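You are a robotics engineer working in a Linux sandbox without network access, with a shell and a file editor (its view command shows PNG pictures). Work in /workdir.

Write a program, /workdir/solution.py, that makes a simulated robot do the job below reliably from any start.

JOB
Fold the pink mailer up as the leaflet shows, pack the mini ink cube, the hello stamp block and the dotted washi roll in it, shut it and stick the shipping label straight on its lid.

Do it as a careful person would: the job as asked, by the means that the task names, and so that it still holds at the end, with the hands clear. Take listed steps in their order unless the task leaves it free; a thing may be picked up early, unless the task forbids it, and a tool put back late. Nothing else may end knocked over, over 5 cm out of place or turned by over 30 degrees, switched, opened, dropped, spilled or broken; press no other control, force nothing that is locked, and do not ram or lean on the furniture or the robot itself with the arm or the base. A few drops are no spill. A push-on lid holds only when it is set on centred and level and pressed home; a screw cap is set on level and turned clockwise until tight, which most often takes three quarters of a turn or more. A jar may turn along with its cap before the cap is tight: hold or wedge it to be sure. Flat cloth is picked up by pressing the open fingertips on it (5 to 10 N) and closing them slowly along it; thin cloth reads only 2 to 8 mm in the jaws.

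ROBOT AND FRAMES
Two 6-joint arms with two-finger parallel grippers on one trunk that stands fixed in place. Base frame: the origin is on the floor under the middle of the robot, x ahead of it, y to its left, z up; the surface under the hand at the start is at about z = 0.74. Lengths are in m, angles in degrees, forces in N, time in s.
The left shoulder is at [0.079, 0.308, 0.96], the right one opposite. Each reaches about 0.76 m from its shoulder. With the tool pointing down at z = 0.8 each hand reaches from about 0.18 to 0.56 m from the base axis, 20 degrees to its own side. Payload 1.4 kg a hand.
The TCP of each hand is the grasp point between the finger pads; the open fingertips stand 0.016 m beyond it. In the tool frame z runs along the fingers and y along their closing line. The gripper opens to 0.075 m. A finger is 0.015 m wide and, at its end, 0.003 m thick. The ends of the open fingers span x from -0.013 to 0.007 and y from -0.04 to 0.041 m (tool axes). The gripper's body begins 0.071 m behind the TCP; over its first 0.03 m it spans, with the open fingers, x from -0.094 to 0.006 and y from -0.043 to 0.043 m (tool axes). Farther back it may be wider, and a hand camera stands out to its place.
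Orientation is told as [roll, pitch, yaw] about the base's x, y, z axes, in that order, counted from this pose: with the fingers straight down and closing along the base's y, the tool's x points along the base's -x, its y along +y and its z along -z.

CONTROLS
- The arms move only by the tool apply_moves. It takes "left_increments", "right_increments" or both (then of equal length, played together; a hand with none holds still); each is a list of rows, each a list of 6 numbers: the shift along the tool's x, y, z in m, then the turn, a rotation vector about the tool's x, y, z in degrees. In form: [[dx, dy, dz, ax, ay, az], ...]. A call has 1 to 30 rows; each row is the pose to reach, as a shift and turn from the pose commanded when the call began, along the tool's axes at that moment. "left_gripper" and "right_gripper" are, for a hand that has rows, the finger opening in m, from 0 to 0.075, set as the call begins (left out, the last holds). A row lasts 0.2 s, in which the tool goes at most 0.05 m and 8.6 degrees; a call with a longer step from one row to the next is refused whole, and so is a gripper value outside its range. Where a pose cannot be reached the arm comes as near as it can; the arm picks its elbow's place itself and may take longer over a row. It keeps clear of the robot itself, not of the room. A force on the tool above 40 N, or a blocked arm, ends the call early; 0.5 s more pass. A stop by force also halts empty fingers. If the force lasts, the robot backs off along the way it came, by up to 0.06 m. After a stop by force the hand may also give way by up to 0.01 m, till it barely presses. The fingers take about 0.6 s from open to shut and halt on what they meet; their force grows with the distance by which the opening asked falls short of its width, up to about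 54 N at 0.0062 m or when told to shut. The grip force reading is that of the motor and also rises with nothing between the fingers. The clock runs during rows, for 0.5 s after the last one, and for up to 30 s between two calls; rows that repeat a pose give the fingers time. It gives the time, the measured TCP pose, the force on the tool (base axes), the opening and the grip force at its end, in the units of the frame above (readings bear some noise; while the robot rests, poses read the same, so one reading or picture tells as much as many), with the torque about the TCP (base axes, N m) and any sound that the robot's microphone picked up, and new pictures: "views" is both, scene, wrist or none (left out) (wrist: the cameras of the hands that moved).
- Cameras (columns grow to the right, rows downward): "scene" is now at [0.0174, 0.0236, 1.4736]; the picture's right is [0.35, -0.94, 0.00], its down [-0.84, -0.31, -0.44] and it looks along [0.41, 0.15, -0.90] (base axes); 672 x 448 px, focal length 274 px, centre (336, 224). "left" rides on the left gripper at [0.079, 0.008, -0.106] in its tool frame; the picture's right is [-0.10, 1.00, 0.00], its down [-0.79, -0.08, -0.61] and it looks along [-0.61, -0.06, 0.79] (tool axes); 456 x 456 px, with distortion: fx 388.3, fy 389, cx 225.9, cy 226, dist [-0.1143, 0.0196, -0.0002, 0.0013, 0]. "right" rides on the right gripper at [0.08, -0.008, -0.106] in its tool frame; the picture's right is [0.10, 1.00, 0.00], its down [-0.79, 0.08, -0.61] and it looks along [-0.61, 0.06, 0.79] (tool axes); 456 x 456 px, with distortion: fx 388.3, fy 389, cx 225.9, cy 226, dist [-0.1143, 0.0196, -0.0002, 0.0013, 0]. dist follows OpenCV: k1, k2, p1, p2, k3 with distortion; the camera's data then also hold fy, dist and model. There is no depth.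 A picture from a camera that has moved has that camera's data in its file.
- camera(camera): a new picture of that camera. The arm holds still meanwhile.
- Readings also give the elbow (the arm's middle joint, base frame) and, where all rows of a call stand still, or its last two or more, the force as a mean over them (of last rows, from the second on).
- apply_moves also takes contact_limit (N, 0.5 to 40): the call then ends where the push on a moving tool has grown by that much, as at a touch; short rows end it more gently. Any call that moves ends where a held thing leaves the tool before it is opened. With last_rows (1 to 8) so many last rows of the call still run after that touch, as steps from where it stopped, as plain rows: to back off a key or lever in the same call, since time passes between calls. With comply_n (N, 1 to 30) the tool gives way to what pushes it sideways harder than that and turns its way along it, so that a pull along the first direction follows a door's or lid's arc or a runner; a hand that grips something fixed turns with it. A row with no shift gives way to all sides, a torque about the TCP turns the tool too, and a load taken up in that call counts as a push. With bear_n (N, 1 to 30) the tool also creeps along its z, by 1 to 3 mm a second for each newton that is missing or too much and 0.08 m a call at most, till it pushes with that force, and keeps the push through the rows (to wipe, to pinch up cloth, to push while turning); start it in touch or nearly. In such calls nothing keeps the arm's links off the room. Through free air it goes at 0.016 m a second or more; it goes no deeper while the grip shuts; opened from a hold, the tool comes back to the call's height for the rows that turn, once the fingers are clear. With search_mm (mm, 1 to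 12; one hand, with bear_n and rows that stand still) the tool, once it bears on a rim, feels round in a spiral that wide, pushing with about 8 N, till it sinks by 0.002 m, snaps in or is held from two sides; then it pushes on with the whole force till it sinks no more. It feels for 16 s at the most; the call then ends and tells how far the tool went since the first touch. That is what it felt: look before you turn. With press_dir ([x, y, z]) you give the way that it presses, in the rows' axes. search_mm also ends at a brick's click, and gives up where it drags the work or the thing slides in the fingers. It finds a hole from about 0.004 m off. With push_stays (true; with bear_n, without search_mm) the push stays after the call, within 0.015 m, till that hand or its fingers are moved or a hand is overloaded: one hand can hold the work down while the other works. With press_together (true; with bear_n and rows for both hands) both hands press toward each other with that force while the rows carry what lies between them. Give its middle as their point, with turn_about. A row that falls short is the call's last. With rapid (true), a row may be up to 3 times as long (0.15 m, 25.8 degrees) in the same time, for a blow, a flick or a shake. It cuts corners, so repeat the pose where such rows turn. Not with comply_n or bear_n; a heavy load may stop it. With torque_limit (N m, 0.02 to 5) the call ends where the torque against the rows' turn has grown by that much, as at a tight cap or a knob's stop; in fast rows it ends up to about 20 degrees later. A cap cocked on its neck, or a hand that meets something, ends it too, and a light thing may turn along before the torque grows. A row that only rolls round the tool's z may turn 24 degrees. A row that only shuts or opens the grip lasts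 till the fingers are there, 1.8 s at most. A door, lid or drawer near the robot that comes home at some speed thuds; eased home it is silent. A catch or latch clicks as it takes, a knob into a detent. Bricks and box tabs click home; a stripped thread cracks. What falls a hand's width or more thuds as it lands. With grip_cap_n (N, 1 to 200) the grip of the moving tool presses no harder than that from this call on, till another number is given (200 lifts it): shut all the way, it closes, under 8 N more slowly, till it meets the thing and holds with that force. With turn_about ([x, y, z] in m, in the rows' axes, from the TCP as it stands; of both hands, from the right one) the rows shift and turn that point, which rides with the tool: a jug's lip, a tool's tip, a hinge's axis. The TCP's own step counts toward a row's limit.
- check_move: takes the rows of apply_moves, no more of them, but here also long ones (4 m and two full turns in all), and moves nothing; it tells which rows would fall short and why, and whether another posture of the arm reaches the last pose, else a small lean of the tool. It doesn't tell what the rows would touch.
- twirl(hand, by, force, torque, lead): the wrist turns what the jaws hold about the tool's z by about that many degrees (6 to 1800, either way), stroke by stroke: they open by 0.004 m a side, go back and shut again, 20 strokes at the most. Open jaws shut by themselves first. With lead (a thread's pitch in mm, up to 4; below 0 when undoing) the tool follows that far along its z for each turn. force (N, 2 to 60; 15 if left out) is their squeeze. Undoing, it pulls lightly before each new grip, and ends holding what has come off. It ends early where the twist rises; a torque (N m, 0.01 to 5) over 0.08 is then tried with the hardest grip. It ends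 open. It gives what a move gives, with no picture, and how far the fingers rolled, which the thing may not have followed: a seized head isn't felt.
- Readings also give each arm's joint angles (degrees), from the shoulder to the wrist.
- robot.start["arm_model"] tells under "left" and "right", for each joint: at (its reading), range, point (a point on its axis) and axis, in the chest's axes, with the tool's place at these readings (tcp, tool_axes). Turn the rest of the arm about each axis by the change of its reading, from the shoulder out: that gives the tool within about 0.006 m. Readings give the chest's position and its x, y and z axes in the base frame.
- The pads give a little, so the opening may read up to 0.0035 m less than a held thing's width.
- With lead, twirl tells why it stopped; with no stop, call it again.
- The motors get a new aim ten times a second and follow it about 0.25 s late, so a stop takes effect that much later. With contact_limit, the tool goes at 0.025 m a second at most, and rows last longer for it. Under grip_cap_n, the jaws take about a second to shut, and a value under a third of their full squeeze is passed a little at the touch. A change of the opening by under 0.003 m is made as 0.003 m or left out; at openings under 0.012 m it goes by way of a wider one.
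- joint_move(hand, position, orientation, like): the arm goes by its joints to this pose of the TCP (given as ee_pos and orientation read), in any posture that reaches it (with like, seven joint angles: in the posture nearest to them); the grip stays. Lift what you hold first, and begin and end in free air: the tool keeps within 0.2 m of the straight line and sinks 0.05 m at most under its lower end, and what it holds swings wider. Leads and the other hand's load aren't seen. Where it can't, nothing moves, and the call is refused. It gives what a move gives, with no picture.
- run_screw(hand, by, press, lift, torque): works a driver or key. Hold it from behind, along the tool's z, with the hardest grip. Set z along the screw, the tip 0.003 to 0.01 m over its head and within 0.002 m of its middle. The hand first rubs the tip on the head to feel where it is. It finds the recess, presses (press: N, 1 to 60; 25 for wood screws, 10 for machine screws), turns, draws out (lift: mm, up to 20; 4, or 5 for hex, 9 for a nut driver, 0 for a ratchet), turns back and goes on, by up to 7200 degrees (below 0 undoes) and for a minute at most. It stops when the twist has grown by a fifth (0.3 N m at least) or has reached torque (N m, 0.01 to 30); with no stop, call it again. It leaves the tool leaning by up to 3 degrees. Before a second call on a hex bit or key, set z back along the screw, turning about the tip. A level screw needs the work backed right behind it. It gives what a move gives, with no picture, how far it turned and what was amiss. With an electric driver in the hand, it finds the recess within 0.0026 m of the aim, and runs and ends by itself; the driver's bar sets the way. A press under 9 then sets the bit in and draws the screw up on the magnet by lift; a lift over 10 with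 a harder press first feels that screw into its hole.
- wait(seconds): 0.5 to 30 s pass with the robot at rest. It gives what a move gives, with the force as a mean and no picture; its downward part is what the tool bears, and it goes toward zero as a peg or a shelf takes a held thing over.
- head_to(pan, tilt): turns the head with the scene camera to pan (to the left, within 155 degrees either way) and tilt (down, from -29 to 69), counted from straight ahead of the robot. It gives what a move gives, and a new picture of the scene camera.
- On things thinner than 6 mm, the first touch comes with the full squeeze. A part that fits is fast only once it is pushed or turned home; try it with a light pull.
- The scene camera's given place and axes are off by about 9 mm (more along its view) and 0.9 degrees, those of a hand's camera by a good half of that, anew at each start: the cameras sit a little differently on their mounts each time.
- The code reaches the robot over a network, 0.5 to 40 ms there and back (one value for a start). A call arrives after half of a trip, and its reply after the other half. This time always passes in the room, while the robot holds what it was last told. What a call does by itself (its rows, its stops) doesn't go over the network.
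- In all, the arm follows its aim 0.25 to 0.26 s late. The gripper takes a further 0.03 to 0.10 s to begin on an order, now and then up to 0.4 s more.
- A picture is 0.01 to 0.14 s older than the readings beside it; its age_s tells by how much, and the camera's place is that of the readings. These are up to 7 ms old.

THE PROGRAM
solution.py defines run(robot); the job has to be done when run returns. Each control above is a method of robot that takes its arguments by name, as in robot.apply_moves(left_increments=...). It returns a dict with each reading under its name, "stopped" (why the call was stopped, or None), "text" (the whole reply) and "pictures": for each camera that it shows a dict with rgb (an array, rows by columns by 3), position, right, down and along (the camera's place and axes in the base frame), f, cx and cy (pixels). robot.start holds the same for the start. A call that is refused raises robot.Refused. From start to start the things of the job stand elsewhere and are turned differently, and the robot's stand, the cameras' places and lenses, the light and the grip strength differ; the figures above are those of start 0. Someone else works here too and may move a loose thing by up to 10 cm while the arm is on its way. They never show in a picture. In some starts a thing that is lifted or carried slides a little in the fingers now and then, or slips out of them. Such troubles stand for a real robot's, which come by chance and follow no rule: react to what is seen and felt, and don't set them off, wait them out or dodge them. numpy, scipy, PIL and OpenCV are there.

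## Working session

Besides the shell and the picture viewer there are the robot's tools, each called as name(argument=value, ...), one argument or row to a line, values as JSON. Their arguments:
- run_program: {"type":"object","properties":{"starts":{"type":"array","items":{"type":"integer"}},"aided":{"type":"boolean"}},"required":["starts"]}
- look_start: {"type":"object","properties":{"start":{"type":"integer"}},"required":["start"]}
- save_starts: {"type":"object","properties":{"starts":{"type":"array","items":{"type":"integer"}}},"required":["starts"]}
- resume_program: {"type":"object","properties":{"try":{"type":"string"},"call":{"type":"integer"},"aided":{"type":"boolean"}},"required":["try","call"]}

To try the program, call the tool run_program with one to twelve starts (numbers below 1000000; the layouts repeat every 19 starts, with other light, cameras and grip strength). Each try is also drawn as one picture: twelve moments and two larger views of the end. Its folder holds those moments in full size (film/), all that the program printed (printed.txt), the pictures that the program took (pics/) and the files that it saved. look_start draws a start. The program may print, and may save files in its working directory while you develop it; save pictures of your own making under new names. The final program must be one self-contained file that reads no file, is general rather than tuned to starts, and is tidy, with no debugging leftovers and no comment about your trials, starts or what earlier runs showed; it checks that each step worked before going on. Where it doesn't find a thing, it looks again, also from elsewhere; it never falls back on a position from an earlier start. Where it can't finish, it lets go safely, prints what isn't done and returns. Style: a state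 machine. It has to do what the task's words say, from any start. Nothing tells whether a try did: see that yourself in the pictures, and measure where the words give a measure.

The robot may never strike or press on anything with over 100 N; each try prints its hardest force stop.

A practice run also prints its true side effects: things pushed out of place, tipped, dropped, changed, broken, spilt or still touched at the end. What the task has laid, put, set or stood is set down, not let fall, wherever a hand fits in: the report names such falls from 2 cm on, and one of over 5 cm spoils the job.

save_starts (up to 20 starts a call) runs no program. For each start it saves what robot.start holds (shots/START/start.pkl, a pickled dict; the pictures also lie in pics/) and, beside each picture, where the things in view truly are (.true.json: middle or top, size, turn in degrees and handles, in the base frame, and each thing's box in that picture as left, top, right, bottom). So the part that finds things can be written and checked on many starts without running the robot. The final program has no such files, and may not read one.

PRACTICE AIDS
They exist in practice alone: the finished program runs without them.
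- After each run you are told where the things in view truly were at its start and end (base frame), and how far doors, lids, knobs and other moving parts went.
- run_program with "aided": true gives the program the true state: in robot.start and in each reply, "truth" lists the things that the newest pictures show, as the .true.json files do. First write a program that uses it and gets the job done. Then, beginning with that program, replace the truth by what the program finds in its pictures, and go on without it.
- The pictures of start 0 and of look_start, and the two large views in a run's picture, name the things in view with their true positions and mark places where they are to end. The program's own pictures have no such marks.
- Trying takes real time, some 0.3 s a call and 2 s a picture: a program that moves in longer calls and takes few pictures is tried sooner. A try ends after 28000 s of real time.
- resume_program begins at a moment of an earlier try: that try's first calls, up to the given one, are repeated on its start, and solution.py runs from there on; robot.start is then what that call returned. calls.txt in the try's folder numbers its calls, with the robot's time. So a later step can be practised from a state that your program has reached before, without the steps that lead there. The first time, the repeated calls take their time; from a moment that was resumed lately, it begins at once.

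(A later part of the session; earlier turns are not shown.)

View /workdir/tmp/m.png

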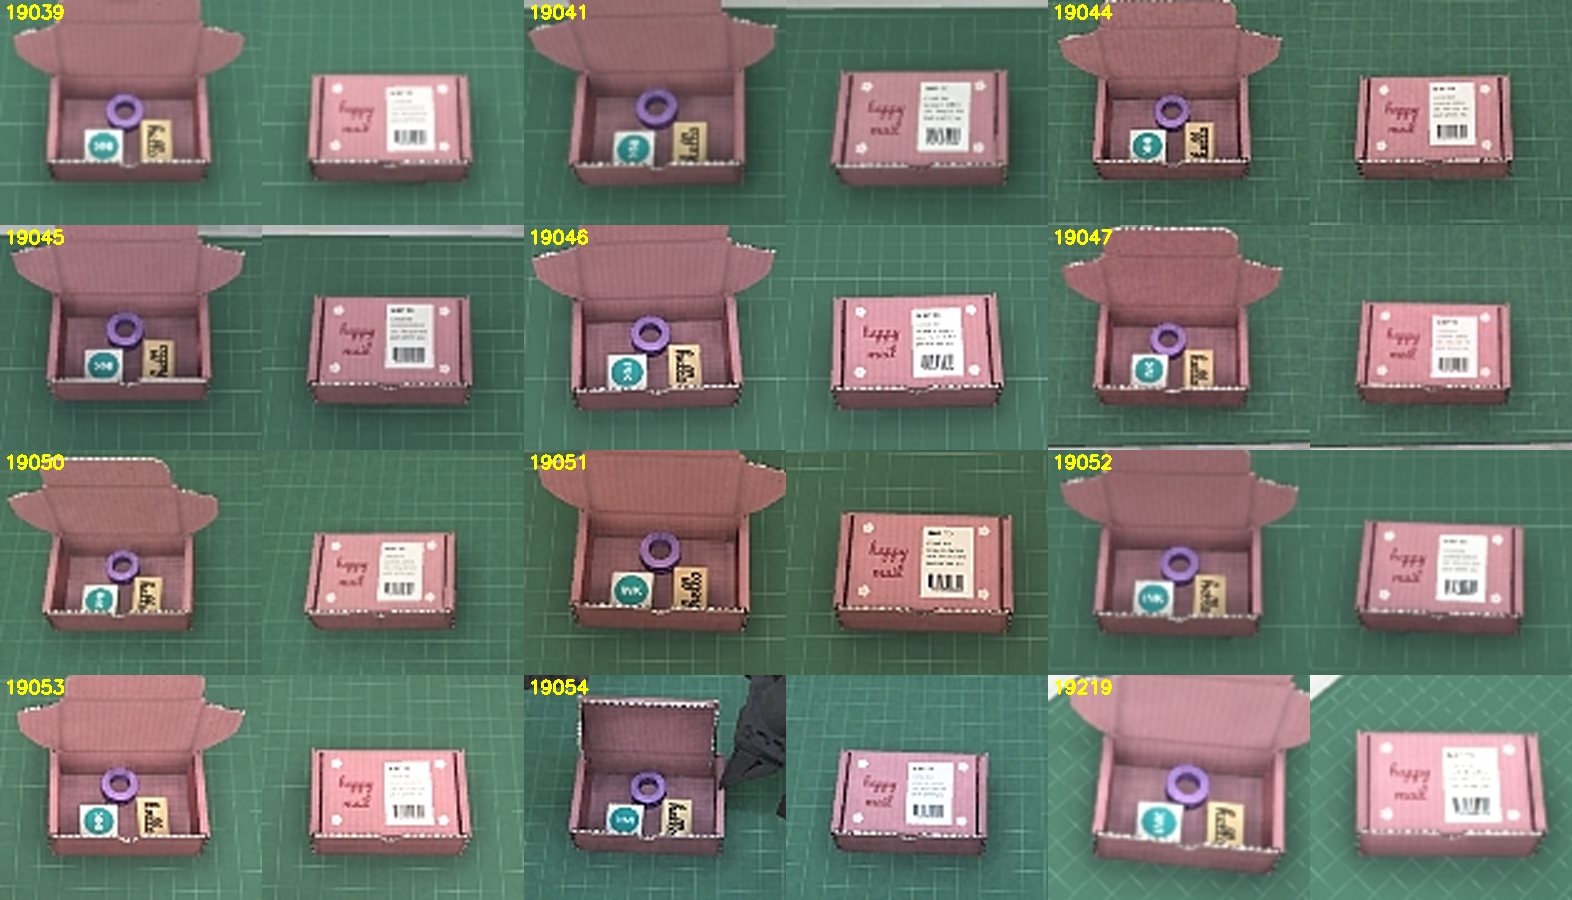

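```bash
cd /workdir && cmp solution.py old/final_141.py && grep -n -i -E "truth|trial|layout|debug|TODO|open\(|pickle|imwrite|earlier|run [0-9]" solution.py; grep -n "print(" solution.py; sed -n 1,28p solution.py; dev/py - <<'E'
import ast,re
s=open('solution.py').read(); t=ast.parse(s)
names=[n.name for n in ast.walk(t) if isinstance(n,(ast.FunctionDef,ast.ClassDef))]+[x.id for n in t.body if isinstance(n,ast.Assign) for g in n.targets for x in ast.walk(g) if isinstance(x,ast.Name)]+[(a.asname or a.name) for n in t.body if isinstance(n,(ast.Import,ast.ImportFrom)) for a in n.names]
print('unused:',[n for n in set(names) if len(re.findall(r'\b'+n+r'\b',s))<2])
E
```

```text
2708:        print("The mailer is folded, packed, shut and labelled.")
2730:        print("Not done:", ", ".join(part for state, part in self.PARTS.items() if state not in self.history))
2741:            print(f"{self.state}: {trouble}")
"""Folds a card mailer, packs three things in it, shuts it and labels it."""
import contextlib
import functools
import itertools
import re

import cv2
import numpy as np
from scipy.ndimage import map_coordinates
from scipy.spatial import ConvexHull
from scipy.spatial.transform import Rotation

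# Lengths are in mm and angles in degrees. The world frame is the base frame with z = 0 on the mat.
MAT_HEIGHT = 749.0
HANDS = ("left", "right")
SIDE = {"left": 1, "right": -1}
OTHER = {"left": "right", "right": "left"}
EX, EY, EZ = np.eye(3)
DOWN = np.diag([-1.0, 1.0, -1.0])
TIP_BEYOND_TCP = 16.0
OPEN = 75.0


class Trouble(Exception):
    """A step did not work."""


def require(condition, complaint):
unused: []
```

run_program(
  starts=[19038,19040,19042,19043,19049,19055,19056,19238,19070,19060,19068,19074],
)

```text
start 19038: the program ran to its end; ended at 1050 s after 721 calls; force stops 0; side effects: none; picture: runs/142_start19038/film.png
truly, at the start (base frame, m): pink mailer middle [0.348, 0.098, 0.75], turned -86.0 degrees; mini ink cube middle [0.437, 0.487, 0.758], turned -99.0 degrees; pink mailer inside top [0.352, 0.098, 0.752], turned -86.0 degrees; hello stamp block middle [0.502, 0.32, 0.758], turned 161.0 degrees; dotted washi roll middle [0.361, 0.406, 0.757], turned 118.0 degrees; shipping label middle [0.397, -0.196, 0.824], turned -90.0 degrees; pink mailer front wall middle [0.271, 0.092, 0.75], turned to 0.0 degrees (shut 90.0, open 0.0); pink mailer right front ear middle [0.279, -0.01, 0.75], turned to -0.0 degrees (shut 90.0, open 0.0); pink mailer right outer wall middle [0.356, -0.012, 0.75], turned to 0.0 degrees (shut 90.0, open 0.0); pink mailer right wall top middle [0.359, -0.041, 0.75], turned to -0.0 degrees (shut 90.0, open 0.0); green project mat middle [0.382, 0.119, 0.744], turned -90.0 degrees; pink mailer right inner wall middle [0.361, -0.07, 0.75], turned to -0.0 degrees (shut 90.0, open 0.0); pink mailer left front ear middle [0.264, 0.194, 0.75], turned to -0.0 degrees (shut 90.0, open 0.0);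 pink mailer back wall middle [0.426, 0.104, 0.75], turned to -0.0 degrees (shut 90.0, open 0.0); pink mailer right back ear middle [0.432, 0.002, 0.75], turned to 0.0 degrees (shut 90.0, open 0.0); pink mailer left outer wall middle [0.34, 0.208, 0.75], turned to 0.0 degrees (shut 90.0, open 0.0)
truly, at the end (base frame, m): shipping label middle [0.355, 0.098, 0.803], turned -90.0 degrees; label feeder middle [0.443, -0.195, 0.786], turned -90.0 degrees; pink mailer left wall top middle [0.356, 0.198, 0.803], turned to 93.2 degrees (shut 90.0, open 0.0); pink mailer left outer wall middle [0.356, 0.201, 0.777], turned to 89.5 degrees (shut 90.0, open 0.0); pink mailer left inner wall middle [0.356, 0.194, 0.777], turned to 86.1 degrees (shut 90.0, open 0.0); pink mailer lid middle [0.356, 0.118, 0.801], turned to 91.5 degrees (shut 90.0, open 0.0); pink mailer front wall middle [0.303, 0.118, 0.777], turned to 89.3 degrees (shut 90.0, open 0.0); pink mailer tuck flap middle [0.306, 0.118, 0.776], turned to 88.0 degrees (shut 90.0, open 0.0); pink mailer back wall middle [0.406, 0.117, 0.777], turned to 91.2 degrees (shut 90.0, open 0.0); green project mat middle [0.383, 0.12, 0.744], turned -90.0 degrees; pink mailer right wall top middle [0.354, 0.038, 0.803], turned to 94.0 degrees (shut 90.0, open 0.0); pink mailer right outer wall middle [0.354, 0.034, 0.777], turned to 89.5 degrees (shut 90.0, open 0.0); pink mailer right inner wall middle [0.354, 0.041, 0.777], turned to 85.2 degrees (shut 90.0, open 0.0)
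truly, parts that move: pink mailer front wall turns from 90 (shut) to 0 (open) degrees: 0 at the start, 0 to 91.3 on the way, 89.3 at the end; pink mailer right front ear turns from 90 (shut) to 0 (open) degrees: -0 at the start, -0 to 154.1 on the way, 89.4 at the end; pink mailer right outer wall turns from 90 (shut) to 0 (open) degrees: 0 at the start, 0 to 90.5 on the way, 89.5 at the end; pink mailer right wall top turns from 90 (shut) to 0 (open) degrees: -0 at the start, -0.2 to 98.7 on the way, 94 at the end; pink mailer right inner wall turns from 90 (shut) to 0 (open) degrees: -0 at the start, -0 to 110.5 on the way, 85.2 at the end; pink mailer left front ear turns from 90 (shut) to 0 (open) degrees: -0 at the start, -0 to 149.9 on the way, 89.4 at the end; pink mailer back wall turns from 90 (shut) to 0 (open) degrees: -0 at the start, -0 to 143 on the way, 91.2 at the end; pink mailer right back ear turns from 90 (shut) to 0 (open) degrees: 0 at the start, -1.1 to 156.9 on the way, 90 at the end
The mailer is folded, packed, shut and labelled.

start 19040: the program ran to its end; ended at 1100 s after 768 calls; force stops 0; side effects: none; picture: runs/142_start19040/film.png
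truly, at the start (base frame, m): pink mailer middle [0.341, 0.043, 0.75], turned -93.0 degrees; mini ink cube middle [0.498, 0.384, 0.758], turned -16.0 degrees; pink mailer inside top [0.345, 0.043, 0.752], turned -93.0 degrees; hello stamp block middle [0.541, 0.198, 0.758], turned -128.0 degrees; dotted washi roll middle [0.28, 0.331, 0.757], turned 128.0 degrees; shipping label middle [0.396, -0.226, 0.824], turned -89.0 degrees; pink mailer left inner wall middle [0.349, 0.212, 0.75], turned to -0.0 degrees (shut 90.0, open 0.0); pink mailer left wall top middle [0.348, 0.183, 0.75], turned to -0.0 degrees (shut 90.0, open 0.0); pink mailer left outer wall middle [0.346, 0.153, 0.75], turned to 0.0 degrees (shut 90.0, open 0.0); pink mailer left front ear middle [0.269, 0.149, 0.75], turned to -0.0 degrees (shut 90.0, open 0.0); pink mailer left back ear middle [0.422, 0.142, 0.75], turned to 0.0 degrees (shut 90.0, open 0.0); green project mat middle [0.374, 0.088, 0.744], turned -89.0 degrees; label feeder middle [0.442, -0.225, 0.786], turned -89.0 degrees; pink mailer front wall middle [0.263, 0.047, 0.75], turned to 0.0 degrees (shut 90.0, open 0.0); pink mailer left lid wing middle [0.5, 0.127, 0.75], turned to 0.0 degrees (shut 90.0, open 0.0); pink mailer back wall middle [0.419, 0.04, 0.75], turned to -0.0 degrees (shut 90.0, open 0.0)
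truly, at the end (base frame, m): shipping label middle [0.363, 0.068, 0.803], turned -89.0 degrees; label feeder middle [0.442, -0.225, 0.786], turned -89.0 degrees; pink mailer left wall top middle [0.362, 0.169, 0.803], turned to 94.0 degrees (shut 90.0, open 0.0); pink mailer left inner wall middle [0.362, 0.165, 0.777], turned to 85.2 degrees (shut 90.0, open 0.0); pink mailer lid middle [0.363, 0.089, 0.801], turned to 91.4 degrees (shut 90.0, open 0.0); pink mailer front wall middle [0.31, 0.088, 0.777], turned to 89.3 degrees (shut 90.0, open 0.0); pink mailer tuck flap middle [0.313, 0.088, 0.776], turned to 88.1 degrees (shut 90.0, open 0.0); pink mailer right wall top middle [0.362, 0.008, 0.804], turned to 90.3 degrees (shut 90.0, open 0.0); pink mailer right outer wall middle [0.363, 0.005, 0.777], turned to 89.5 degrees (shut 90.0, open 0.0); pink mailer right inner wall middle [0.362, 0.012, 0.778], turned to 89.0 degrees (shut 90.0, open 0.0); pink mailer back wall middle [0.413, 0.089, 0.777], turned to 91.2 degrees (shut 90.0, open 0.0); green project mat middle [0.374, 0.089, 0.744], turned -89.0 degrees
truly, parts that move: pink mailer left inner wall turns from 90 (shut) to 0 (open) degrees: -0 at the start, -0 to 110.3 on the way, 85.2 at the end; pink mailer left wall top turns from 90 (shut) to 0 (open) degrees: -0 at the start, -0 to 99.1 on the way, 94 at the end; pink mailer left outer wall turns from 90 (shut) to 0 (open) degrees: 0 at the start, 0 to 90.5 on the way, 89.5 at the end; pink mailer left front ear turns from 90 (shut) to 0 (open) degrees: -0 at the start, -0 to 154.3 on the way, 89.4 at the end; pink mailer left back ear turns from 90 (shut) to 0 (open) degrees: 0 at the start, -24.2 to 154.6 on the way, 89.4 at the end; pink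 mailer front wall turns from 90 (shut) to 0 (open) degrees: 0 at the start, 0 to 91.3 on the way, 89.3 at the end; pink mailer left lid wing turns from 90 (shut) to 0 (open) degrees: 0 at the start, 0 to 159.4 on the way, 94.7 at the end; pink mailer back wall turns from 90 (shut) to 0 (open) degrees: -0 at the start, -0 to 146.7 on the way, 91.2 at the end
The mailer is folded, packed, shut and labelled.

start 19042: the program ran to its end; ended at 1097 s after 748 calls; force stops 0; side effects: none; picture: runs/142_start19042/film.png
truly, at the start (base frame, m): pink mailer middle [0.295, 0.103, 0.75], turned -90.0 degrees; mini ink cube middle [0.412, 0.479, 0.758], turned 32.0 degrees; pink mailer inside top [0.299, 0.103, 0.752], turned -90.0 degrees; hello stamp block middle [0.394, 0.366, 0.758], turned 89.0 degrees; dotted washi roll middle [0.526, 0.377, 0.757], turned -125.0 degrees; shipping label middle [0.385, -0.212, 0.824], turned -90.0 degrees; pink mailer right outer wall middle [0.295, -0.007, 0.75], turned to 0.0 degrees (shut 90.0, open 0.0); pink mailer right front ear middle [0.218, 0.001, 0.75], turned to -0.0 degrees (shut 90.0, open 0.0); pink mailer right wall top middle [0.295, -0.037, 0.75], turned to -0.0 degrees (shut 90.0, open 0.0); pink mailer front wall middle [0.217, 0.103, 0.75], turned to 0.0 degrees (shut 90.0, open 0.0); pink mailer right back ear middle [0.371, 0.0, 0.75], turned to 0.0 degrees (shut 90.0, open 0.0); pink mailer right inner wall middle [0.295, -0.066, 0.75], turned to -0.0 degrees (shut 90.0, open 0.0); pink mailer back wall middle [0.373, 0.103, 0.75], turned to -0.0 degrees (shut 90.0, open 0.0); green project mat middle [0.37, 0.103, 0.744], turned -90.0 degrees; pink mailer left front ear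 middle [0.218, 0.205, 0.75], turned to -0.0 degrees (shut 90.0, open 0.0); pink mailer left outer wall middle [0.295, 0.213, 0.75], turned to 0.0 degrees (shut 90.0, open 0.0)
truly, at the end (base frame, m): shipping label middle [0.371, 0.083, 0.803], turned -90.0 degrees; label feeder middle [0.43, -0.212, 0.786], turned -90.0 degrees; pink mailer left wall top middle [0.369, 0.184, 0.804], turned to 87.5 degrees (shut 90.0, open 0.0); pink mailer left inner wall middle [0.369, 0.18, 0.778], turned to 91.7 degrees (shut 90.0, open 0.0); pink mailer lid middle [0.369, 0.103, 0.801], turned to 91.5 degrees (shut 90.0, open 0.0); pink mailer front wall middle [0.317, 0.104, 0.777], turned to 89.3 degrees (shut 90.0, open 0.0); pink mailer tuck flap middle [0.32, 0.103, 0.776], turned to 88.0 degrees (shut 90.0, open 0.0); pink mailer back wall middle [0.42, 0.103, 0.777], turned to 91.2 degrees (shut 90.0, open 0.0); green project mat middle [0.37, 0.103, 0.744], turned -90.0 degrees; pink mailer right wall top middle [0.369, 0.023, 0.803], turned to 92.9 degrees (shut 90.0, open 0.0); pink mailer right outer wall middle [0.369, 0.02, 0.777], turned to 89.5 degrees (shut 90.0, open 0.0); pink mailer right inner wall middle [0.369, 0.027, 0.777], turned to 86.4 degrees (shut 90.0, open 0.0)
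truly, parts that move: pink mailer right outer wall turns from 90 (shut) to 0 (open) degrees: 0 at the start, 0 to 90.5 on the way, 89.5 at the end; pink mailer right front ear turns from 90 (shut) to 0 (open) degrees: -0 at the start, -0 to 155.1 on the way, 89.5 at the end; pink mailer right wall top turns from 90 (shut) to 0 (open) degrees: -0 at the start, -0.2 to 98.9 on the way, 92.9 at the end; pink mailer front wall turns from 90 (shut) to 0 (open) degrees: 0 at the start, 0 to 91.3 on the way, 89.3 at the end; pink mailer right back ear turns from 90 (shut) to 0 (open) degrees: 0 at the start, -1.1 to 155.4 on the way, 90.2 at the end; pink mailer right inner wall turns from 90 (shut) to 0 (open) degrees: -0 at the start, -0 to 108.8 on the way, 86.4 at the end; pink mailer back wall turns from 90 (shut) to 0 (open) degrees: -0 at the start, -0 to 143.3 on the way, 91.2 at the end; pink mailer left front ear turns from 90 (shut) to 0 (open) degrees: -0 at the start, -0 to 152.9 on the way, 89.4 at the end
The mailer is folded, packed, shut and labelled.

start 19043: the program ran to its end; ended at 1152 s after 809 calls; force stops 0; side effects: none; picture: runs/142_start19043/film.png
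truly, at the start (base frame, m): pink mailer middle [0.287, -0.031, 0.75], turned -90.0 degrees; mini ink cube middle [0.496, 0.133, 0.758], turned -40.0 degrees; pink mailer inside top [0.291, -0.031, 0.752], turned -90.0 degrees; hello stamp block middle [0.27, 0.34, 0.758], turned 53.0 degrees; dotted washi roll middle [0.304, 0.22, 0.757], turned 138.0 degrees; shipping label middle [0.378, -0.345, 0.824], turned -90.0 degrees; pink mailer front wall middle [0.209, -0.031, 0.75], turned to 0.0 degrees (shut 90.0, open 0.0); pink mailer right outer wall middle [0.287, -0.141, 0.75], turned to 0.0 degrees (shut 90.0, open 0.0); pink mailer left inner wall middle [0.287, 0.138, 0.75], turned to -0.0 degrees (shut 90.0, open 0.0); pink mailer right front ear middle [0.211, -0.133, 0.75], turned to -0.0 degrees (shut 90.0, open 0.0); pink mailer left wall top middle [0.287, 0.109, 0.75], turned to -0.0 degrees (shut 90.0, open 0.0); pink mailer right wall top middle [0.287, -0.17, 0.75], turned to -0.0 degrees (shut 90.0, open 0.0); pink mailer back wall middle [0.365, -0.03, 0.75], turned to -0.0 degrees (shut 90.0, open 0.0); pink mailer right back ear middle [0.364, -0.133, 0.75], turned to 0.0 degrees (shut 90.0, open 0.0); green project mat middle [0.362, -0.03, 0.744], turned -90.0 degrees; pink mailer left outer wall middle [0.287, 0.079, 0.75], turned to 0.0 degrees (shut 90.0, open 0.0)
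truly, at the end (base frame, m): shipping label middle [0.372, -0.044, 0.803], turned -90.0 degrees; label feeder middle [0.424, -0.345, 0.786], turned -90.0 degrees; pink mailer right wall top middle [0.372, -0.103, 0.804], turned to 88.5 degrees (shut 90.0, open 0.0); pink mailer left wall top middle [0.373, 0.058, 0.804], turned to 85.5 degrees (shut 90.0, open 0.0); pink mailer right outer wall middle [0.372, -0.106, 0.777], turned to 89.5 degrees (shut 90.0, open 0.0); pink mailer left outer wall middle [0.373, 0.061, 0.777], turned to 89.5 degrees (shut 90.0, open 0.0); pink mailer right inner wall middle [0.372, -0.099, 0.778], turned to 90.7 degrees (shut 90.0, open 0.0); pink mailer left inner wall middle [0.373, 0.054, 0.778], turned to 93.7 degrees (shut 90.0, open 0.0)
truly, parts that move: pink mailer front wall turns from 90 (shut) to 0 (open) degrees: 0 at the start, 0 to 91.3 on the way, 89.3 at the end; pink mailer right outer wall turns from 90 (shut) to 0 (open) degrees: 0 at the start, -0.1 to 90.5 on the way, 89.5 at the end; pink mailer left inner wall turns from 90 (shut) to 0 (open) degrees: -0 at the start, -0 to 110.6 on the way, 93.7 at the end; pink mailer right front ear turns from 90 (shut) to 0 (open) degrees: -0 at the start, -0 to 155.9 on the way, 89.4 at the end; pink mailer left wall top turns from 90 (shut) to 0 (open) degrees: -0 at the start, -0 to 99 on the way, 85.5 at the end; pink mailer right wall top turns from 90 (shut) to 0 (open) degrees: -0 at the start, -0.2 to 98.8 on the way, 88.5 at the end; pink mailer back wall turns from 90 (shut) to 0 (open) degrees: -0 at the start, -0 to 146.1 on the way, 91.2 at the end; pink mailer right back ear turns from 90 (shut) to 0 (open) degrees: 0 at the start, -8.3 to 155.7 on the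 way, 89.5 at the end
pack: the ink cube is not where it was
The mailer is folded, packed, shut and labelled.

start 19049: the program ran to its end; ended at 1164 s after 799 calls; force stops 0; side effects: none; picture: runs/142_start19049/film.png
truly, at the start (base frame, m): pink mailer middle [0.319, -0.081, 0.75], turned -97.0 degrees; mini ink cube middle [0.203, 0.204, 0.758], turned -34.0 degrees; pink mailer inside top [0.323, -0.081, 0.752], turned -97.0 degrees; hello stamp block middle [0.421, 0.188, 0.758], turned 83.0 degrees; dotted washi roll middle [0.3, 0.301, 0.757], turned 8.0 degrees; shipping label middle [0.381, -0.309, 0.824], turned -92.0 degrees; pink mailer right outer wall middle [0.306, -0.19, 0.75], turned to 0.0 degrees (shut 90.0, open 0.0); pink mailer back wall middle [0.397, -0.09, 0.75], turned to -0.0 degrees (shut 90.0, open 0.0); pink mailer front wall middle [0.242, -0.071, 0.75], turned to 0.0 degrees (shut 90.0, open 0.0); pink mailer right back ear middle [0.383, -0.191, 0.75], turned to 0.0 degrees (shut 90.0, open 0.0); pink mailer right wall top middle [0.302, -0.219, 0.75], turned to -0.0 degrees (shut 90.0, open 0.0); pink mailer right front ear middle [0.231, -0.173, 0.75], turned to -0.0 degrees (shut 90.0, open 0.0); pink mailer right inner wall middle [0.299, -0.248, 0.75], turned to -0.0 degrees (shut 90.0, open 0.0); green project mat middle [0.374, 0.007, 0.744], turned -92.0 degrees; pink mailer left outer wall middle [0.333, 0.029, 0.75], turned to 0.0 degrees (shut 90.0, open 0.0); pink mailer lid middle [0.473, -0.099, 0.75], turned to -0.0 degrees (shut 90.0, open 0.0)
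truly, at the end (base frame, m): shipping label middle [0.371, -0.004, 0.803], turned -88.0 degrees; label feeder middle [0.426, -0.31, 0.786], turned -92.0 degrees; pink mailer left wall top middle [0.372, 0.098, 0.804], turned to 85.4 degrees (shut 90.0, open 0.0); pink mailer left outer wall middle [0.372, 0.101, 0.777], turned to 89.5 degrees (shut 90.0, open 0.0); pink mailer left inner wall middle [0.372, 0.094, 0.778], turned to 93.8 degrees (shut 90.0, open 0.0); pink mailer right wall top middle [0.373, -0.063, 0.804], turned to 86.0 degrees (shut 90.0, open 0.0); pink mailer right outer wall middle [0.373, -0.066, 0.777], turned to 89.5 degrees (shut 90.0, open 0.0); pink mailer right inner wall middle [0.373, -0.059, 0.778], turned to 93.2 degrees (shut 90.0, open 0.0)
truly, parts that move: pink mailer right outer wall turns from 90 (shut) to 0 (open) degrees: 0 at the start, 0 to 90.5 on the way, 89.5 at the end; pink mailer back wall turns from 90 (shut) to 0 (open) degrees: -0 at the start, -0 to 146.4 on the way, 91.3 at the end; pink mailer front wall turns from 90 (shut) to 0 (open) degrees: 0 at the start, 0 to 91.2 on the way, 89.2 at the end; pink mailer right back ear turns from 90 (shut) to 0 (open) degrees: 0 at the start, -8.8 to 155.8 on the way, 89.9 at the end; pink mailer right wall top turns from 90 (shut) to 0 (open) degrees: -0 at the start, -0.2 to 99.4 on the way, 86 at the end; pink mailer right front ear turns from 90 (shut) to 0 (open) degrees: -0 at the start, -0 to 154.5 on the way, 89.4 at the end; pink mailer right inner wall turns from 90 (shut) to 0 (open) degrees: -0 at the start, -0 to 109.8 on the way, 93.2 at the end; pink mailer left outer wall turns from 90 (shut) to 0 (open) degrees: 0 at the start, 0 to 90.5 on the way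, 89.5 at the end
make_room: the ink cube is not in the fingers
pack: the ink cube is not where it was
The mailer is folded, packed, shut and labelled.

start 19055: the program ran to its end; ended at 1088 s after 738 calls; force stops 0; side effects: none; picture: runs/142_start19055/film.png
truly, at the start (base frame, m): pink mailer middle [0.356, 0.047, 0.75], turned -38.0 degrees; mini ink cube middle [0.216, 0.363, 0.758], turned 49.0 degrees; pink mailer inside top [0.359, 0.05, 0.752], turned -38.0 degrees; hello stamp block middle [0.359, 0.422, 0.758], turned 49.0 degrees; dotted washi roll middle [0.475, 0.342, 0.757], turned 177.0 degrees; shipping label middle [0.385, -0.231, 0.824], turned -90.0 degrees; pink mailer front wall middle [0.308, -0.014, 0.75], turned to 0.0 degrees (shut 90.0, open 0.0); pink mailer left front ear middle [0.229, 0.05, 0.75], turned to -0.0 degrees (shut 90.0, open 0.0); pink mailer right front ear middle [0.39, -0.076, 0.75], turned to -0.0 degrees (shut 90.0, open 0.0); pink mailer left lid wing middle [0.38, 0.226, 0.75], turned to 0.0 degrees (shut 90.0, open 0.0); pink mailer left outer wall middle [0.27, 0.115, 0.75], turned to 0.0 degrees (shut 90.0, open 0.0); green project mat middle [0.367, 0.084, 0.744], turned -90.0 degrees; pink mailer left wall top middle [0.246, 0.133, 0.75], turned to -0.0 degrees (shut 90.0, open 0.0); pink mailer right outer wall middle [0.443, -0.02, 0.75], turned to 0.0 degrees (shut 90.0, open 0.0); pink mailer left back ear middle [0.323, 0.171, 0.75], turned to 0.0 degrees (shut 90.0, open 0.0); pink mailer left inner wall middle [0.223, 0.151, 0.75], turned to -0.0 degrees (shut 90.0, open 0.0)
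truly, at the end (base frame, m): shipping label middle [0.368, 0.069, 0.803], turned -90.0 degrees; label feeder middle [0.43, -0.231, 0.786], turned -90.0 degrees; pink mailer left wall top middle [0.371, 0.169, 0.804], turned to 90.1 degrees (shut 90.0, open 0.0); pink mailer left inner wall middle [0.371, 0.165, 0.778], turned to 89.2 degrees (shut 90.0, open 0.0); pink mailer lid middle [0.371, 0.089, 0.801], turned to 91.4 degrees (shut 90.0, open 0.0); pink mailer front wall middle [0.319, 0.089, 0.777], turned to 89.2 degrees (shut 90.0, open 0.0); pink mailer tuck flap middle [0.322, 0.089, 0.776], turned to 88.1 degrees (shut 90.0, open 0.0); pink mailer right wall top middle [0.37, 0.008, 0.804], turned to 89.6 degrees (shut 90.0, open 0.0); pink mailer right outer wall middle [0.37, 0.005, 0.777], turned to 89.5 degrees (shut 90.0, open 0.0); pink mailer back wall middle [0.422, 0.088, 0.777], turned to 91.2 degrees (shut 90.0, open 0.0); pink mailer right inner wall middle [0.37, 0.012, 0.778], turned to 89.6 degrees (shut 90.0, open 0.0); green project mat middle [0.367, 0.084, 0.744], turned -90.0 degrees
truly, parts that move: pink mailer front wall turns from 90 (shut) to 0 (open) degrees: 0 at the start, 0 to 91.3 on the way, 89.2 at the end; pink mailer left front ear turns from 90 (shut) to 0 (open) degrees: -0 at the start, -0 to 151.4 on the way, 89.4 at the end; pink mailer right front ear turns from 90 (shut) to 0 (open) degrees: -0 at the start, -0 to 155 on the way, 89.5 at the end; pink mailer left lid wing turns from 90 (shut) to 0 (open) degrees: 0 at the start, 0 to 158.9 on the way, 94.3 at the end; pink mailer left outer wall turns from 90 (shut) to 0 (open) degrees: 0 at the start, 0 to 90.5 on the way, 89.5 at the end; pink mailer left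 wall top turns from 90 (shut) to 0 (open) degrees: -0 at the start, -0 to 98.3 on the way, 90.1 at the end; pink mailer right outer wall turns from 90 (shut) to 0 (open) degrees: 0 at the start, 0 to 90.5 on the way, 89.5 at the end; pink mailer left back ear turns from 90 (shut) to 0 (open) degrees: 0 at the start, -22.2 to 152.1 on the way, 89.4 at the end
The mailer is folded, packed, shut and labelled.

start 19056: the program ran to its end; ended at 1135 s after 797 calls; force stops 0; side effects: none; picture: runs/142_start19056/film.png
truly, at the start (base frame, m): pink mailer middle [0.47, 0.014, 0.75], turned -100.0 degrees; mini ink cube middle [0.478, 0.261, 0.758], turned -173.0 degrees; pink mailer inside top [0.474, 0.013, 0.752], turned -100.0 degrees; hello stamp block middle [0.599, 0.241, 0.758], turned -39.0 degrees; dotted washi roll middle [0.341, 0.332, 0.757], turned 127.0 degrees; shipping label middle [0.537, -0.295, 0.824], turned -90.0 degrees; label feeder middle [0.582, -0.295, 0.786], turned -90.0 degrees; pink mailer right inner wall middle [0.439, -0.152, 0.75], turned to -0.0 degrees (shut 90.0, open 0.0); pink mailer right wall top middle [0.445, -0.124, 0.75], turned to -0.0 degrees (shut 90.0, open 0.0); pink mailer right front ear middle [0.376, -0.073, 0.75], turned to -0.0 degrees (shut 90.0, open 0.0); pink mailer right outer wall middle [0.45, -0.094, 0.75], turned to 0.0 degrees (shut 90.0, open 0.0)
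truly, at the end (base frame, m): shipping label middle [0.397, 0.001, 0.803], turned -89.0 degrees; label feeder middle [0.582, -0.295, 0.786], turned -90.0 degrees; pink mailer left wall top middle [0.395, 0.103, 0.803], turned to 94.0 degrees (shut 90.0, open 0.0); pink mailer right wall top middle [0.398, -0.057, 0.804], turned to 87.6 degrees (shut 90.0, open 0.0); pink mailer left inner wall middle [0.395, 0.099, 0.777], turned to 85.2 degrees (shut 90.0, open 0.0); pink mailer right outer wall middle [0.398, -0.06, 0.777], turned to 89.5 degrees (shut 90.0, open 0.0); pink mailer right inner wall middle [0.398, -0.053, 0.778], turned to 91.6 degrees (shut 90.0, open 0.0)
truly, parts that move: pink mailer right inner wall turns from 90 (shut) to 0 (open) degrees: -0 at the start, -0 to 110.3 on the way, 91.6 at the end; pink mailer right wall top turns from 90 (shut) to 0 (open) degrees: -0 at the start, -0.2 to 99 on the way, 87.6 at the end; pink mailer right front ear turns from 90 (shut) to 0 (open) degrees: -0 at the start, -0 to 155.7 on the way, 89.4 at the end; pink mailer right outer wall turns from 90 (shut) to 0 (open) degrees: 0 at the start, 0 to 90.5 on the way, 89.5 at the end; pink mailer left front ear turns from 90 (shut) to 0 (open) degrees: -0 at the start, -0 to 151.3 on the way, 89.4 at the end; pink mailer left inner wall turns from 90 (shut) to 0 (open) degrees: -0 at the start, -0 to 110.2 on the way, 85.2 at the end; pink mailer left wall top turns from 90 (shut) to 0 (open) degrees: -0 at the start, -0 to 98.6 on the way, 94 at the end; pink mailer left outer wall turns from 90 (shut) to 0 (open) degrees: 0 at the start, 0 to 90.5 on the way, 89.5 at the end
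The mailer is folded, packed, shut and labelled.

start 19238: the program ran to its end; ended at 1214 s after 825 calls; force stops 0; side effects: none; picture: runs/142_start19238/film.png
truly, at the start (base frame, m): pink mailer middle [0.254, -0.219, 0.75], turned -132.0 degrees; mini ink cube middle [0.367, 0.056, 0.758], turned -145.0 degrees; pink mailer inside top [0.257, -0.221, 0.752], turned -132.0 degrees; hello stamp block middle [0.507, -0.019, 0.758], turned 69.0 degrees; dotted washi roll middle [0.536, -0.205, 0.757], turned -79.0 degrees; shipping label middle [0.038, -0.501, 0.824], turned -135.0 degrees; pink mailer right back ear middle [0.243, -0.346, 0.75], turned to 0.0 degrees (shut 90.0, open 0.0); pink mailer left front ear middle [0.265, -0.091, 0.75], turned to -0.0 degrees (shut 90.0, open 0.0); pink mailer right lid wing middle [0.309, -0.39, 0.75], turned to 0.0 degrees (shut 90.0, open 0.0); pink mailer right outer wall middle [0.181, -0.301, 0.75], turned to 0.0 degrees (shut 90.0, open 0.0); pink mailer right wall top middle [0.161, -0.323, 0.75], turned to -0.0 degrees (shut 90.0, open 0.0); pink mailer right inner wall middle [0.142, -0.345, 0.75], turned to -0.0 degrees (shut 90.0, open 0.0); pink mailer left wall top middle [0.347, -0.114, 0.75], turned to -0.0 degrees (shut 90.0, open 0.0); pink mailer left outer wall middle [0.327, -0.136, 0.75], turned to 0.0 degrees (shut 90.0, open 0.0); pink mailer left inner wall middle [0.366, -0.093, 0.75], turned to -0.0 degrees (shut 90.0, open 0.0); green project mat middle [0.251, -0.269, 0.744], turned -135.0 degrees
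truly, at the end (base frame, m): shipping label middle [0.394, -0.102, 0.803], turned -89.0 degrees; mailer leaflet middle [0.481, -0.502, 0.873], turned -135.0 degrees; label feeder middle [0.07, -0.534, 0.786], turned -135.0 degrees; green project mat middle [0.252, -0.269, 0.744], turned -135.0 degrees; pink mailer left wall top middle [0.393, -0.002, 0.803], turned to 90.9 degrees (shut 90.0, open 0.0); pink mailer right wall top middle [0.397, -0.162, 0.804], turned to 86.1 degrees (shut 90.0, open 0.0); pink mailer right outer wall middle [0.397, -0.166, 0.777], turned to 89.5 degrees (shut 90.0, open 0.0); pink mailer right inner wall middle [0.397, -0.159, 0.778], turned to 93.1 degrees (shut 90.0, open 0.0); pink mailer front wall middle [0.343, -0.083, 0.777], turned to 89.3 degrees (shut 90.0, open 0.0); pink mailer lid middle [0.395, -0.082, 0.801], turned to 91.4 degrees (shut 90.0, open 0.0); pink mailer tuck flap middle [0.346, -0.083, 0.776], turned to 88.1 degrees (shut 90.0, open 0.0); pink mailer back wall middle [0.446, -0.081, 0.777], turned to 91.2 degrees (shut 90.0, open 0.0); wrapped notelet pack middle [0.191, -0.842, 0.755], turned -142.0 degrees
truly, parts that move: pink mailer right back ear turns from 90 (shut) to 0 (open) degrees: 0 at the start, -22.4 to 154.5 on the way, 89.4 at the end; pink mailer left front ear turns from 90 (shut) to 0 (open) degrees: -0 at the start, -0 to 155.9 on the way, 89.5 at the end; pink mailer right lid wing turns from 90 (shut) to 0 (open) degrees: 0 at the start, 0 to 158.7 on the way, 94.2 at the end; pink mailer right outer wall turns from 90 (shut) to 0 (open) degrees: 0 at the start, 0 to 90.5 on the way, 89.5 at the end; pink mailer right wall top turns from 90 (shut) to 0 (open) degrees: -0 at the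 start, -0 to 98.9 on the way, 86.1 at the end; pink mailer right inner wall turns from 90 (shut) to 0 (open) degrees: -0 at the start, -0 to 110.3 on the way, 93.1 at the end; pink mailer left wall top turns from 90 (shut) to 0 (open) degrees: -0 at the start, -0.2 to 98.8 on the way, 90.9 at the end; pink mailer left outer wall turns from 90 (shut) to 0 (open) degrees: 0 at the start, 0 to 90.5 on the way, 89.5 at the end
The mailer is folded, packed, shut and labelled.

start 19070: the program ran to its end; ended at 1113 s after 771 calls; force stops 0; side effects: none; picture: runs/142_start19070/film.png
truly, at the start (base frame, m): pink mailer middle [0.279, 0.04, 0.75], turned -86.0 degrees; mini ink cube middle [0.271, 0.296, 0.758], turned -9.0 degrees; pink mailer inside top [0.283, 0.04, 0.752], turned -86.0 degrees; hello stamp block middle [0.264, 0.374, 0.758], turned 89.0 degrees; dotted washi roll middle [0.369, 0.25, 0.757], turned 78.0 degrees; shipping label middle [0.337, -0.306, 0.824], turned -90.0 degrees; pink mailer right outer wall middle [0.288, -0.07, 0.75], turned to 0.0 degrees (shut 90.0, open 0.0); pink mailer left inner wall middle [0.266, 0.208, 0.75], turned to -0.0 degrees (shut 90.0, open 0.0); pink mailer right front ear middle [0.211, -0.068, 0.75], turned to -0.0 degrees (shut 90.0, open 0.0); pink mailer right wall top middle [0.29, -0.099, 0.75], turned to -0.0 degrees (shut 90.0, open 0.0); pink mailer left wall top middle [0.268, 0.179, 0.75], turned to -0.0 degrees (shut 90.0, open 0.0); green project mat middle [0.322, 0.009, 0.744], turned -90.0 degrees; pink mailer front wall middle [0.202, 0.034, 0.75], turned to 0.0 degrees (shut 90.0, open 0.0); pink mailer right back ear middle [0.363, -0.056, 0.75], turned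 to 0.0 degrees (shut 90.0, open 0.0); pink mailer right inner wall middle [0.292, -0.128, 0.75], turned to -0.0 degrees (shut 90.0, open 0.0); pink mailer left outer wall middle [0.27, 0.15, 0.75], turned to 0.0 degrees (shut 90.0, open 0.0)
truly, at the end (base frame, m): shipping label middle [0.361, -0.001, 0.803], turned -89.0 degrees; label feeder middle [0.383, -0.306, 0.786], turned -90.0 degrees; pink mailer left wall top middle [0.362, 0.1, 0.804], turned to 90.4 degrees (shut 90.0, open 0.0); pink mailer left inner wall middle [0.362, 0.096, 0.778], turned to 88.8 degrees (shut 90.0, open 0.0); pink mailer right wall top middle [0.363, -0.06, 0.804], turned to 89.8 degrees (shut 90.0, open 0.0); pink mailer right outer wall middle [0.363, -0.064, 0.777], turned to 89.5 degrees (shut 90.0, open 0.0); pink mailer right inner wall middle [0.363, -0.057, 0.778], turned to 89.4 degrees (shut 90.0, open 0.0)
truly, parts that move: pink mailer right outer wall turns from 90 (shut) to 0 (open) degrees: 0 at the start, 0 to 90.5 on the way, 89.5 at the end; pink mailer left inner wall turns from 90 (shut) to 0 (open) degrees: -0 at the start, -0 to 107.3 on the way, 88.8 at the end; pink mailer right front ear turns from 90 (shut) to 0 (open) degrees: -0 at the start, -0 to 154.9 on the way, 89.4 at the end; pink mailer right wall top turns from 90 (shut) to 0 (open) degrees: -0 at the start, -0.1 to 98.8 on the way, 89.8 at the end; pink mailer left wall top turns from 90 (shut) to 0 (open) degrees: -0 at the start, -0 to 99.3 on the way, 90.4 at the end; pink mailer front wall turns from 90 (shut) to 0 (open) degrees: 0 at the start, 0 to 91.2 on the way, 89.3 at the end; pink mailer right back ear turns from 90 (shut) to 0 (open) degrees: 0 at the start, -9.5 to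 154.8 on the way, 89.5 at the end; pink mailer right inner wall turns from 90 (shut) to 0 (open) degrees: -0 at the start, -0 to 110.3 on the way, 89.4 at the end
The mailer is folded, packed, shut and labelled.

start 19060: the program ran to its end; ended at 1097 s after 766 calls; force stops 0; side effects: none; picture: runs/142_start19060/film.png
truly, at the start (base frame, m): pink mailer middle [0.244, 0.058, 0.75], turned -89.0 degrees; mini ink cube middle [0.448, 0.404, 0.758], turned -136.0 degrees; pink mailer inside top [0.248, 0.058, 0.752], turned -89.0 degrees; hello stamp block middle [0.343, 0.413, 0.758], turned -12.0 degrees; dotted washi roll middle [0.476, 0.325, 0.757], turned -48.0 degrees; shipping label middle [0.339, -0.256, 0.824], turned -89.0 degrees; pink mailer back wall middle [0.322, 0.059, 0.75], turned to -0.0 degrees (shut 90.0, open 0.0); pink mailer right outer wall middle [0.246, -0.052, 0.75], turned to 0.0 degrees (shut 90.0, open 0.0); pink mailer right back ear middle [0.322, -0.044, 0.75], turned to 0.0 degrees (shut 90.0, open 0.0); green project mat middle [0.319, 0.059, 0.744], turned -89.0 degrees; pink mailer right wall top middle [0.246, -0.082, 0.75], turned to -0.0 degrees (shut 90.0, open 0.0); pink mailer front wall middle [0.167, 0.057, 0.75], turned to 0.0 degrees (shut 90.0, open 0.0); pink mailer right front ear middle [0.169, -0.046, 0.75], turned to -0.0 degrees (shut 90.0, open 0.0); pink mailer right inner wall middle [0.247, -0.111, 0.75], turned to -0.0 degrees (shut 90.0, open 0.0); pink mailer right lid wing middle [0.401, -0.031, 0.75], turned to 0.0 degrees (shut 90.0, open 0.0); pink mailer lid middle [0.399, 0.06, 0.75], turned to -0.0 degrees (shut 90.0, open 0.0)
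truly, at the end (base frame, m): shipping label middle [0.361, 0.051, 0.803], turned -91.0 degrees; label feeder middle [0.385, -0.255, 0.786], turned -89.0 degrees; pink mailer left wall top middle [0.364, 0.149, 0.803], turned to 90.7 degrees (shut 90.0, open 0.0); pink mailer left inner wall middle [0.364, 0.146, 0.778], turned to 88.6 degrees (shut 90.0, open 0.0); pink mailer right wall top middle [0.359, -0.011, 0.804], turned to 87.5 degrees (shut 90.0, open 0.0); pink mailer lid middle [0.362, 0.069, 0.801], turned to 91.4 degrees (shut 90.0, open 0.0); pink mailer front wall middle [0.31, 0.071, 0.777], turned to 89.2 degrees (shut 90.0, open 0.0); pink mailer tuck flap middle [0.313, 0.071, 0.776], turned to 88.1 degrees (shut 90.0, open 0.0); pink mailer right outer wall middle [0.359, -0.014, 0.777], turned to 89.5 degrees (shut 90.0, open 0.0); pink mailer right inner wall middle [0.359, -0.007, 0.778], turned to 91.7 degrees (shut 90.0, open 0.0); pink mailer back wall middle [0.413, 0.068, 0.777], turned to 91.2 degrees (shut 90.0, open 0.0)
truly, parts that move: pink mailer back wall turns from 90 (shut) to 0 (open) degrees: -0 at the start, -0 to 143.7 on the way, 91.2 at the end; pink mailer right outer wall turns from 90 (shut) to 0 (open) degrees: 0 at the start, -0.1 to 90.5 on the way, 89.5 at the end; pink mailer right back ear turns from 90 (shut) to 0 (open) degrees: 0 at the start, -4 to 154.1 on the way, 89.5 at the end; pink mailer right wall top turns from 90 (shut) to 0 (open) degrees: -0 at the start, -0.2 to 98.9 on the way, 87.5 at the end; pink mailer front wall turns from 90 (shut) to 0 (open) degrees: 0 at the start, 0 to 91.3 on the way, 89.2 at the end; pink mailer right front ear turns from 90 (shut) to 0 (open) degrees: -0 at the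 start, -0 to 154.4 on the way, 89.4 at the end; pink mailer right inner wall turns from 90 (shut) to 0 (open) degrees: -0 at the start, -0 to 110 on the way, 91.7 at the end; pink mailer right lid wing turns from 90 (shut) to 0 (open) degrees: 0 at the start, 0 to 158.8 on the way, 94.3 at the end
The mailer is folded, packed, shut and labelled.

start 19068: the program ran to its end; ended at 1146 s after 781 calls; force stops 0; side effects: none; picture: runs/142_start19068/film.png
truly, at the start (base frame, m): pink mailer middle [0.319, -0.081, 0.75], turned -97.0 degrees; mini ink cube middle [0.203, 0.204, 0.758], turned -34.0 degrees; pink mailer inside top [0.323, -0.081, 0.752], turned -97.0 degrees; hello stamp block middle [0.421, 0.188, 0.758], turned 83.0 degrees; dotted washi roll middle [0.3, 0.301, 0.757], turned 8.0 degrees; shipping label middle [0.381, -0.309, 0.824], turned -92.0 degrees; pink mailer left inner wall middle [0.34, 0.087, 0.75], turned to -0.0 degrees (shut 90.0, open 0.0); pink mailer front wall middle [0.242, -0.071, 0.75], turned to 0.0 degrees (shut 90.0, open 0.0); pink mailer right front ear middle [0.231, -0.173, 0.75], turned to -0.0 degrees (shut 90.0, open 0.0); pink mailer left wall top middle [0.336, 0.058, 0.75], turned to -0.0 degrees (shut 90.0, open 0.0); pink mailer right outer wall middle [0.306, -0.19, 0.75], turned to 0.0 degrees (shut 90.0, open 0.0); pink mailer left outer wall middle [0.333, 0.029, 0.75], turned to 0.0 degrees (shut 90.0, open 0.0); pink mailer left front ear middle [0.256, 0.03, 0.75], turned to -0.0 degrees (shut 90.0, open 0.0); pink mailer right wall top middle [0.302, -0.219, 0.75], turned to -0.0 degrees (shut 90.0, open 0.0); pink mailer right inner wall middle [0.299, -0.248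, 0.75], turned to -0.0 degrees (shut 90.0, open 0.0); pink mailer back wall middle [0.397, -0.09, 0.75], turned to -0.0 degrees (shut 90.0, open 0.0)
truly, at the end (base frame, m): shipping label middle [0.374, -0.004, 0.803], turned -90.0 degrees; label feeder middle [0.426, -0.31, 0.786], turned -92.0 degrees; pink mailer left wall top middle [0.368, 0.096, 0.803], turned to 90.9 degrees (shut 90.0, open 0.0); pink mailer left inner wall middle [0.369, 0.092, 0.778], turned to 88.4 degrees (shut 90.0, open 0.0); pink mailer right wall top middle [0.369, -0.065, 0.804], turned to 88.7 degrees (shut 90.0, open 0.0); pink mailer right outer wall middle [0.369, -0.068, 0.777], turned to 89.5 degrees (shut 90.0, open 0.0); pink mailer right inner wall middle [0.369, -0.061, 0.778], turned to 90.6 degrees (shut 90.0, open 0.0)
truly, parts that move: pink mailer left inner wall turns from 90 (shut) to 0 (open) degrees: -0 at the start, -0 to 110.4 on the way, 88.4 at the end; pink mailer front wall turns from 90 (shut) to 0 (open) degrees: 0 at the start, 0 to 91.3 on the way, 89.2 at the end; pink mailer right front ear turns from 90 (shut) to 0 (open) degrees: -0 at the start, -0 to 156.9 on the way, 89.4 at the end; pink mailer left wall top turns from 90 (shut) to 0 (open) degrees: -0 at the start, -0 to 99 on the way, 90.9 at the end; pink mailer right outer wall turns from 90 (shut) to 0 (open) degrees: 0 at the start, 0 to 90.5 on the way, 89.5 at the end; pink mailer left outer wall turns from 90 (shut) to 0 (open) degrees: 0 at the start, 0 to 90.5 on the way, 89.5 at the end; pink mailer left front ear turns from 90 (shut) to 0 (open) degrees: -0 at the start, -0 to 154.2 on the way, 89.4 at the end; pink mailer right wall top turns from 90 (shut) to 0 (open)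 degrees: -0 at the start, -0.2 to 99.1 on the way, 88.7 at the end
pack: the washi roll has been moved
The mailer is folded, packed, shut and labelled.

start 19074: the program ran to its end; ended at 1077 s after 744 calls; force stops 0; side effects: none; picture: runs/142_start19074/film.png
truly, at the start (base frame, m): pink mailer middle [0.356, 0.047, 0.75], turned -38.0 degrees; mini ink cube middle [0.216, 0.363, 0.758], turned 49.0 degrees; pink mailer inside top [0.359, 0.05, 0.752], turned -38.0 degrees; hello stamp block middle [0.359, 0.422, 0.758], turned 49.0 degrees; dotted washi roll middle [0.475, 0.342, 0.757], turned 177.0 degrees; shipping label middle [0.385, -0.231, 0.824], turned -90.0 degrees; pink mailer front wall middle [0.308, -0.014, 0.75], turned to 0.0 degrees (shut 90.0, open 0.0); pink mailer left front ear middle [0.229, 0.05, 0.75], turned to -0.0 degrees (shut 90.0, open 0.0); pink mailer right front ear middle [0.39, -0.076, 0.75], turned to -0.0 degrees (shut 90.0, open 0.0); pink mailer left outer wall middle [0.27, 0.115, 0.75], turned to 0.0 degrees (shut 90.0, open 0.0); green project mat middle [0.367, 0.084, 0.744], turned -90.0 degrees; pink mailer left wall top middle [0.246, 0.133, 0.75], turned to -0.0 degrees (shut 90.0, open 0.0); pink mailer right outer wall middle [0.443, -0.02, 0.75], turned to 0.0 degrees (shut 90.0, open 0.0); pink mailer left lid wing middle [0.38, 0.226, 0.75], turned to 0.0 degrees (shut 90.0, open 0.0); pink mailer left back ear middle [0.323, 0.171, 0.75], turned to 0.0 degrees (shut 90.0, open 0.0); pink mailer left inner wall middle [0.223, 0.151, 0.75], turned to -0.0 degrees (shut 90.0, open 0.0)
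truly, at the end (base frame, m): shipping label middle [0.367, 0.065, 0.803], turned -88.0 degrees; label feeder middle [0.43, -0.231, 0.786], turned -90.0 degrees; pink mailer left wall top middle [0.366, 0.167, 0.803], turned to 91.6 degrees (shut 90.0, open 0.0); pink mailer left inner wall middle [0.366, 0.163, 0.778], turned to 87.7 degrees (shut 90.0, open 0.0); pink mailer lid middle [0.369, 0.087, 0.801], turned to 91.4 degrees (shut 90.0, open 0.0); pink mailer front wall middle [0.317, 0.085, 0.777], turned to 89.2 degrees (shut 90.0, open 0.0); pink mailer tuck flap middle [0.32, 0.085, 0.776], turned to 88.1 degrees (shut 90.0, open 0.0); pink mailer right wall top middle [0.371, 0.007, 0.804], turned to 84.2 degrees (shut 90.0, open 0.0); pink mailer right outer wall middle [0.371, 0.004, 0.777], turned to 89.5 degrees (shut 90.0, open 0.0); pink mailer back wall middle [0.419, 0.089, 0.777], turned to 91.2 degrees (shut 90.0, open 0.0); pink mailer right inner wall middle [0.371, 0.011, 0.778], turned to 95.0 degrees (shut 90.0, open 0.0); green project mat middle [0.367, 0.084, 0.744], turned -90.0 degrees
truly, parts that move: pink mailer front wall turns from 90 (shut) to 0 (open) degrees: 0 at the start, 0 to 91.3 on the way, 89.2 at the end; pink mailer left front ear turns from 90 (shut) to 0 (open) degrees: -0 at the start, -0 to 151.4 on the way, 89.4 at the end; pink mailer right front ear turns from 90 (shut) to 0 (open) degrees: -0 at the start, -0 to 155.3 on the way, 89.5 at the end; pink mailer left outer wall turns from 90 (shut) to 0 (open) degrees: 0 at the start, 0 to 90.5 on the way, 89.5 at the end; pink mailer left wall top turns from 90 (shut) to 0 (open) degrees: -0 at the start, -0 to 98 on the way, 91.6 at the end; pink mailer right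 outer wall turns from 90 (shut) to 0 (open) degrees: 0 at the start, 0 to 90.5 on the way, 89.5 at the end; pink mailer left lid wing turns from 90 (shut) to 0 (open) degrees: 0 at the start, 0 to 159 on the way, 94.4 at the end; pink mailer left back ear turns from 90 (shut) to 0 (open) degrees: 0 at the start, -14.9 to 153.9 on the way, 89.4 at the end
The mailer is folded, packed, shut and labelled.
```

```bash
cd /workdir && dev/py dev/ends.py 142 && cmp solution.py old/final_141.py && echo same
```

```text
same
```

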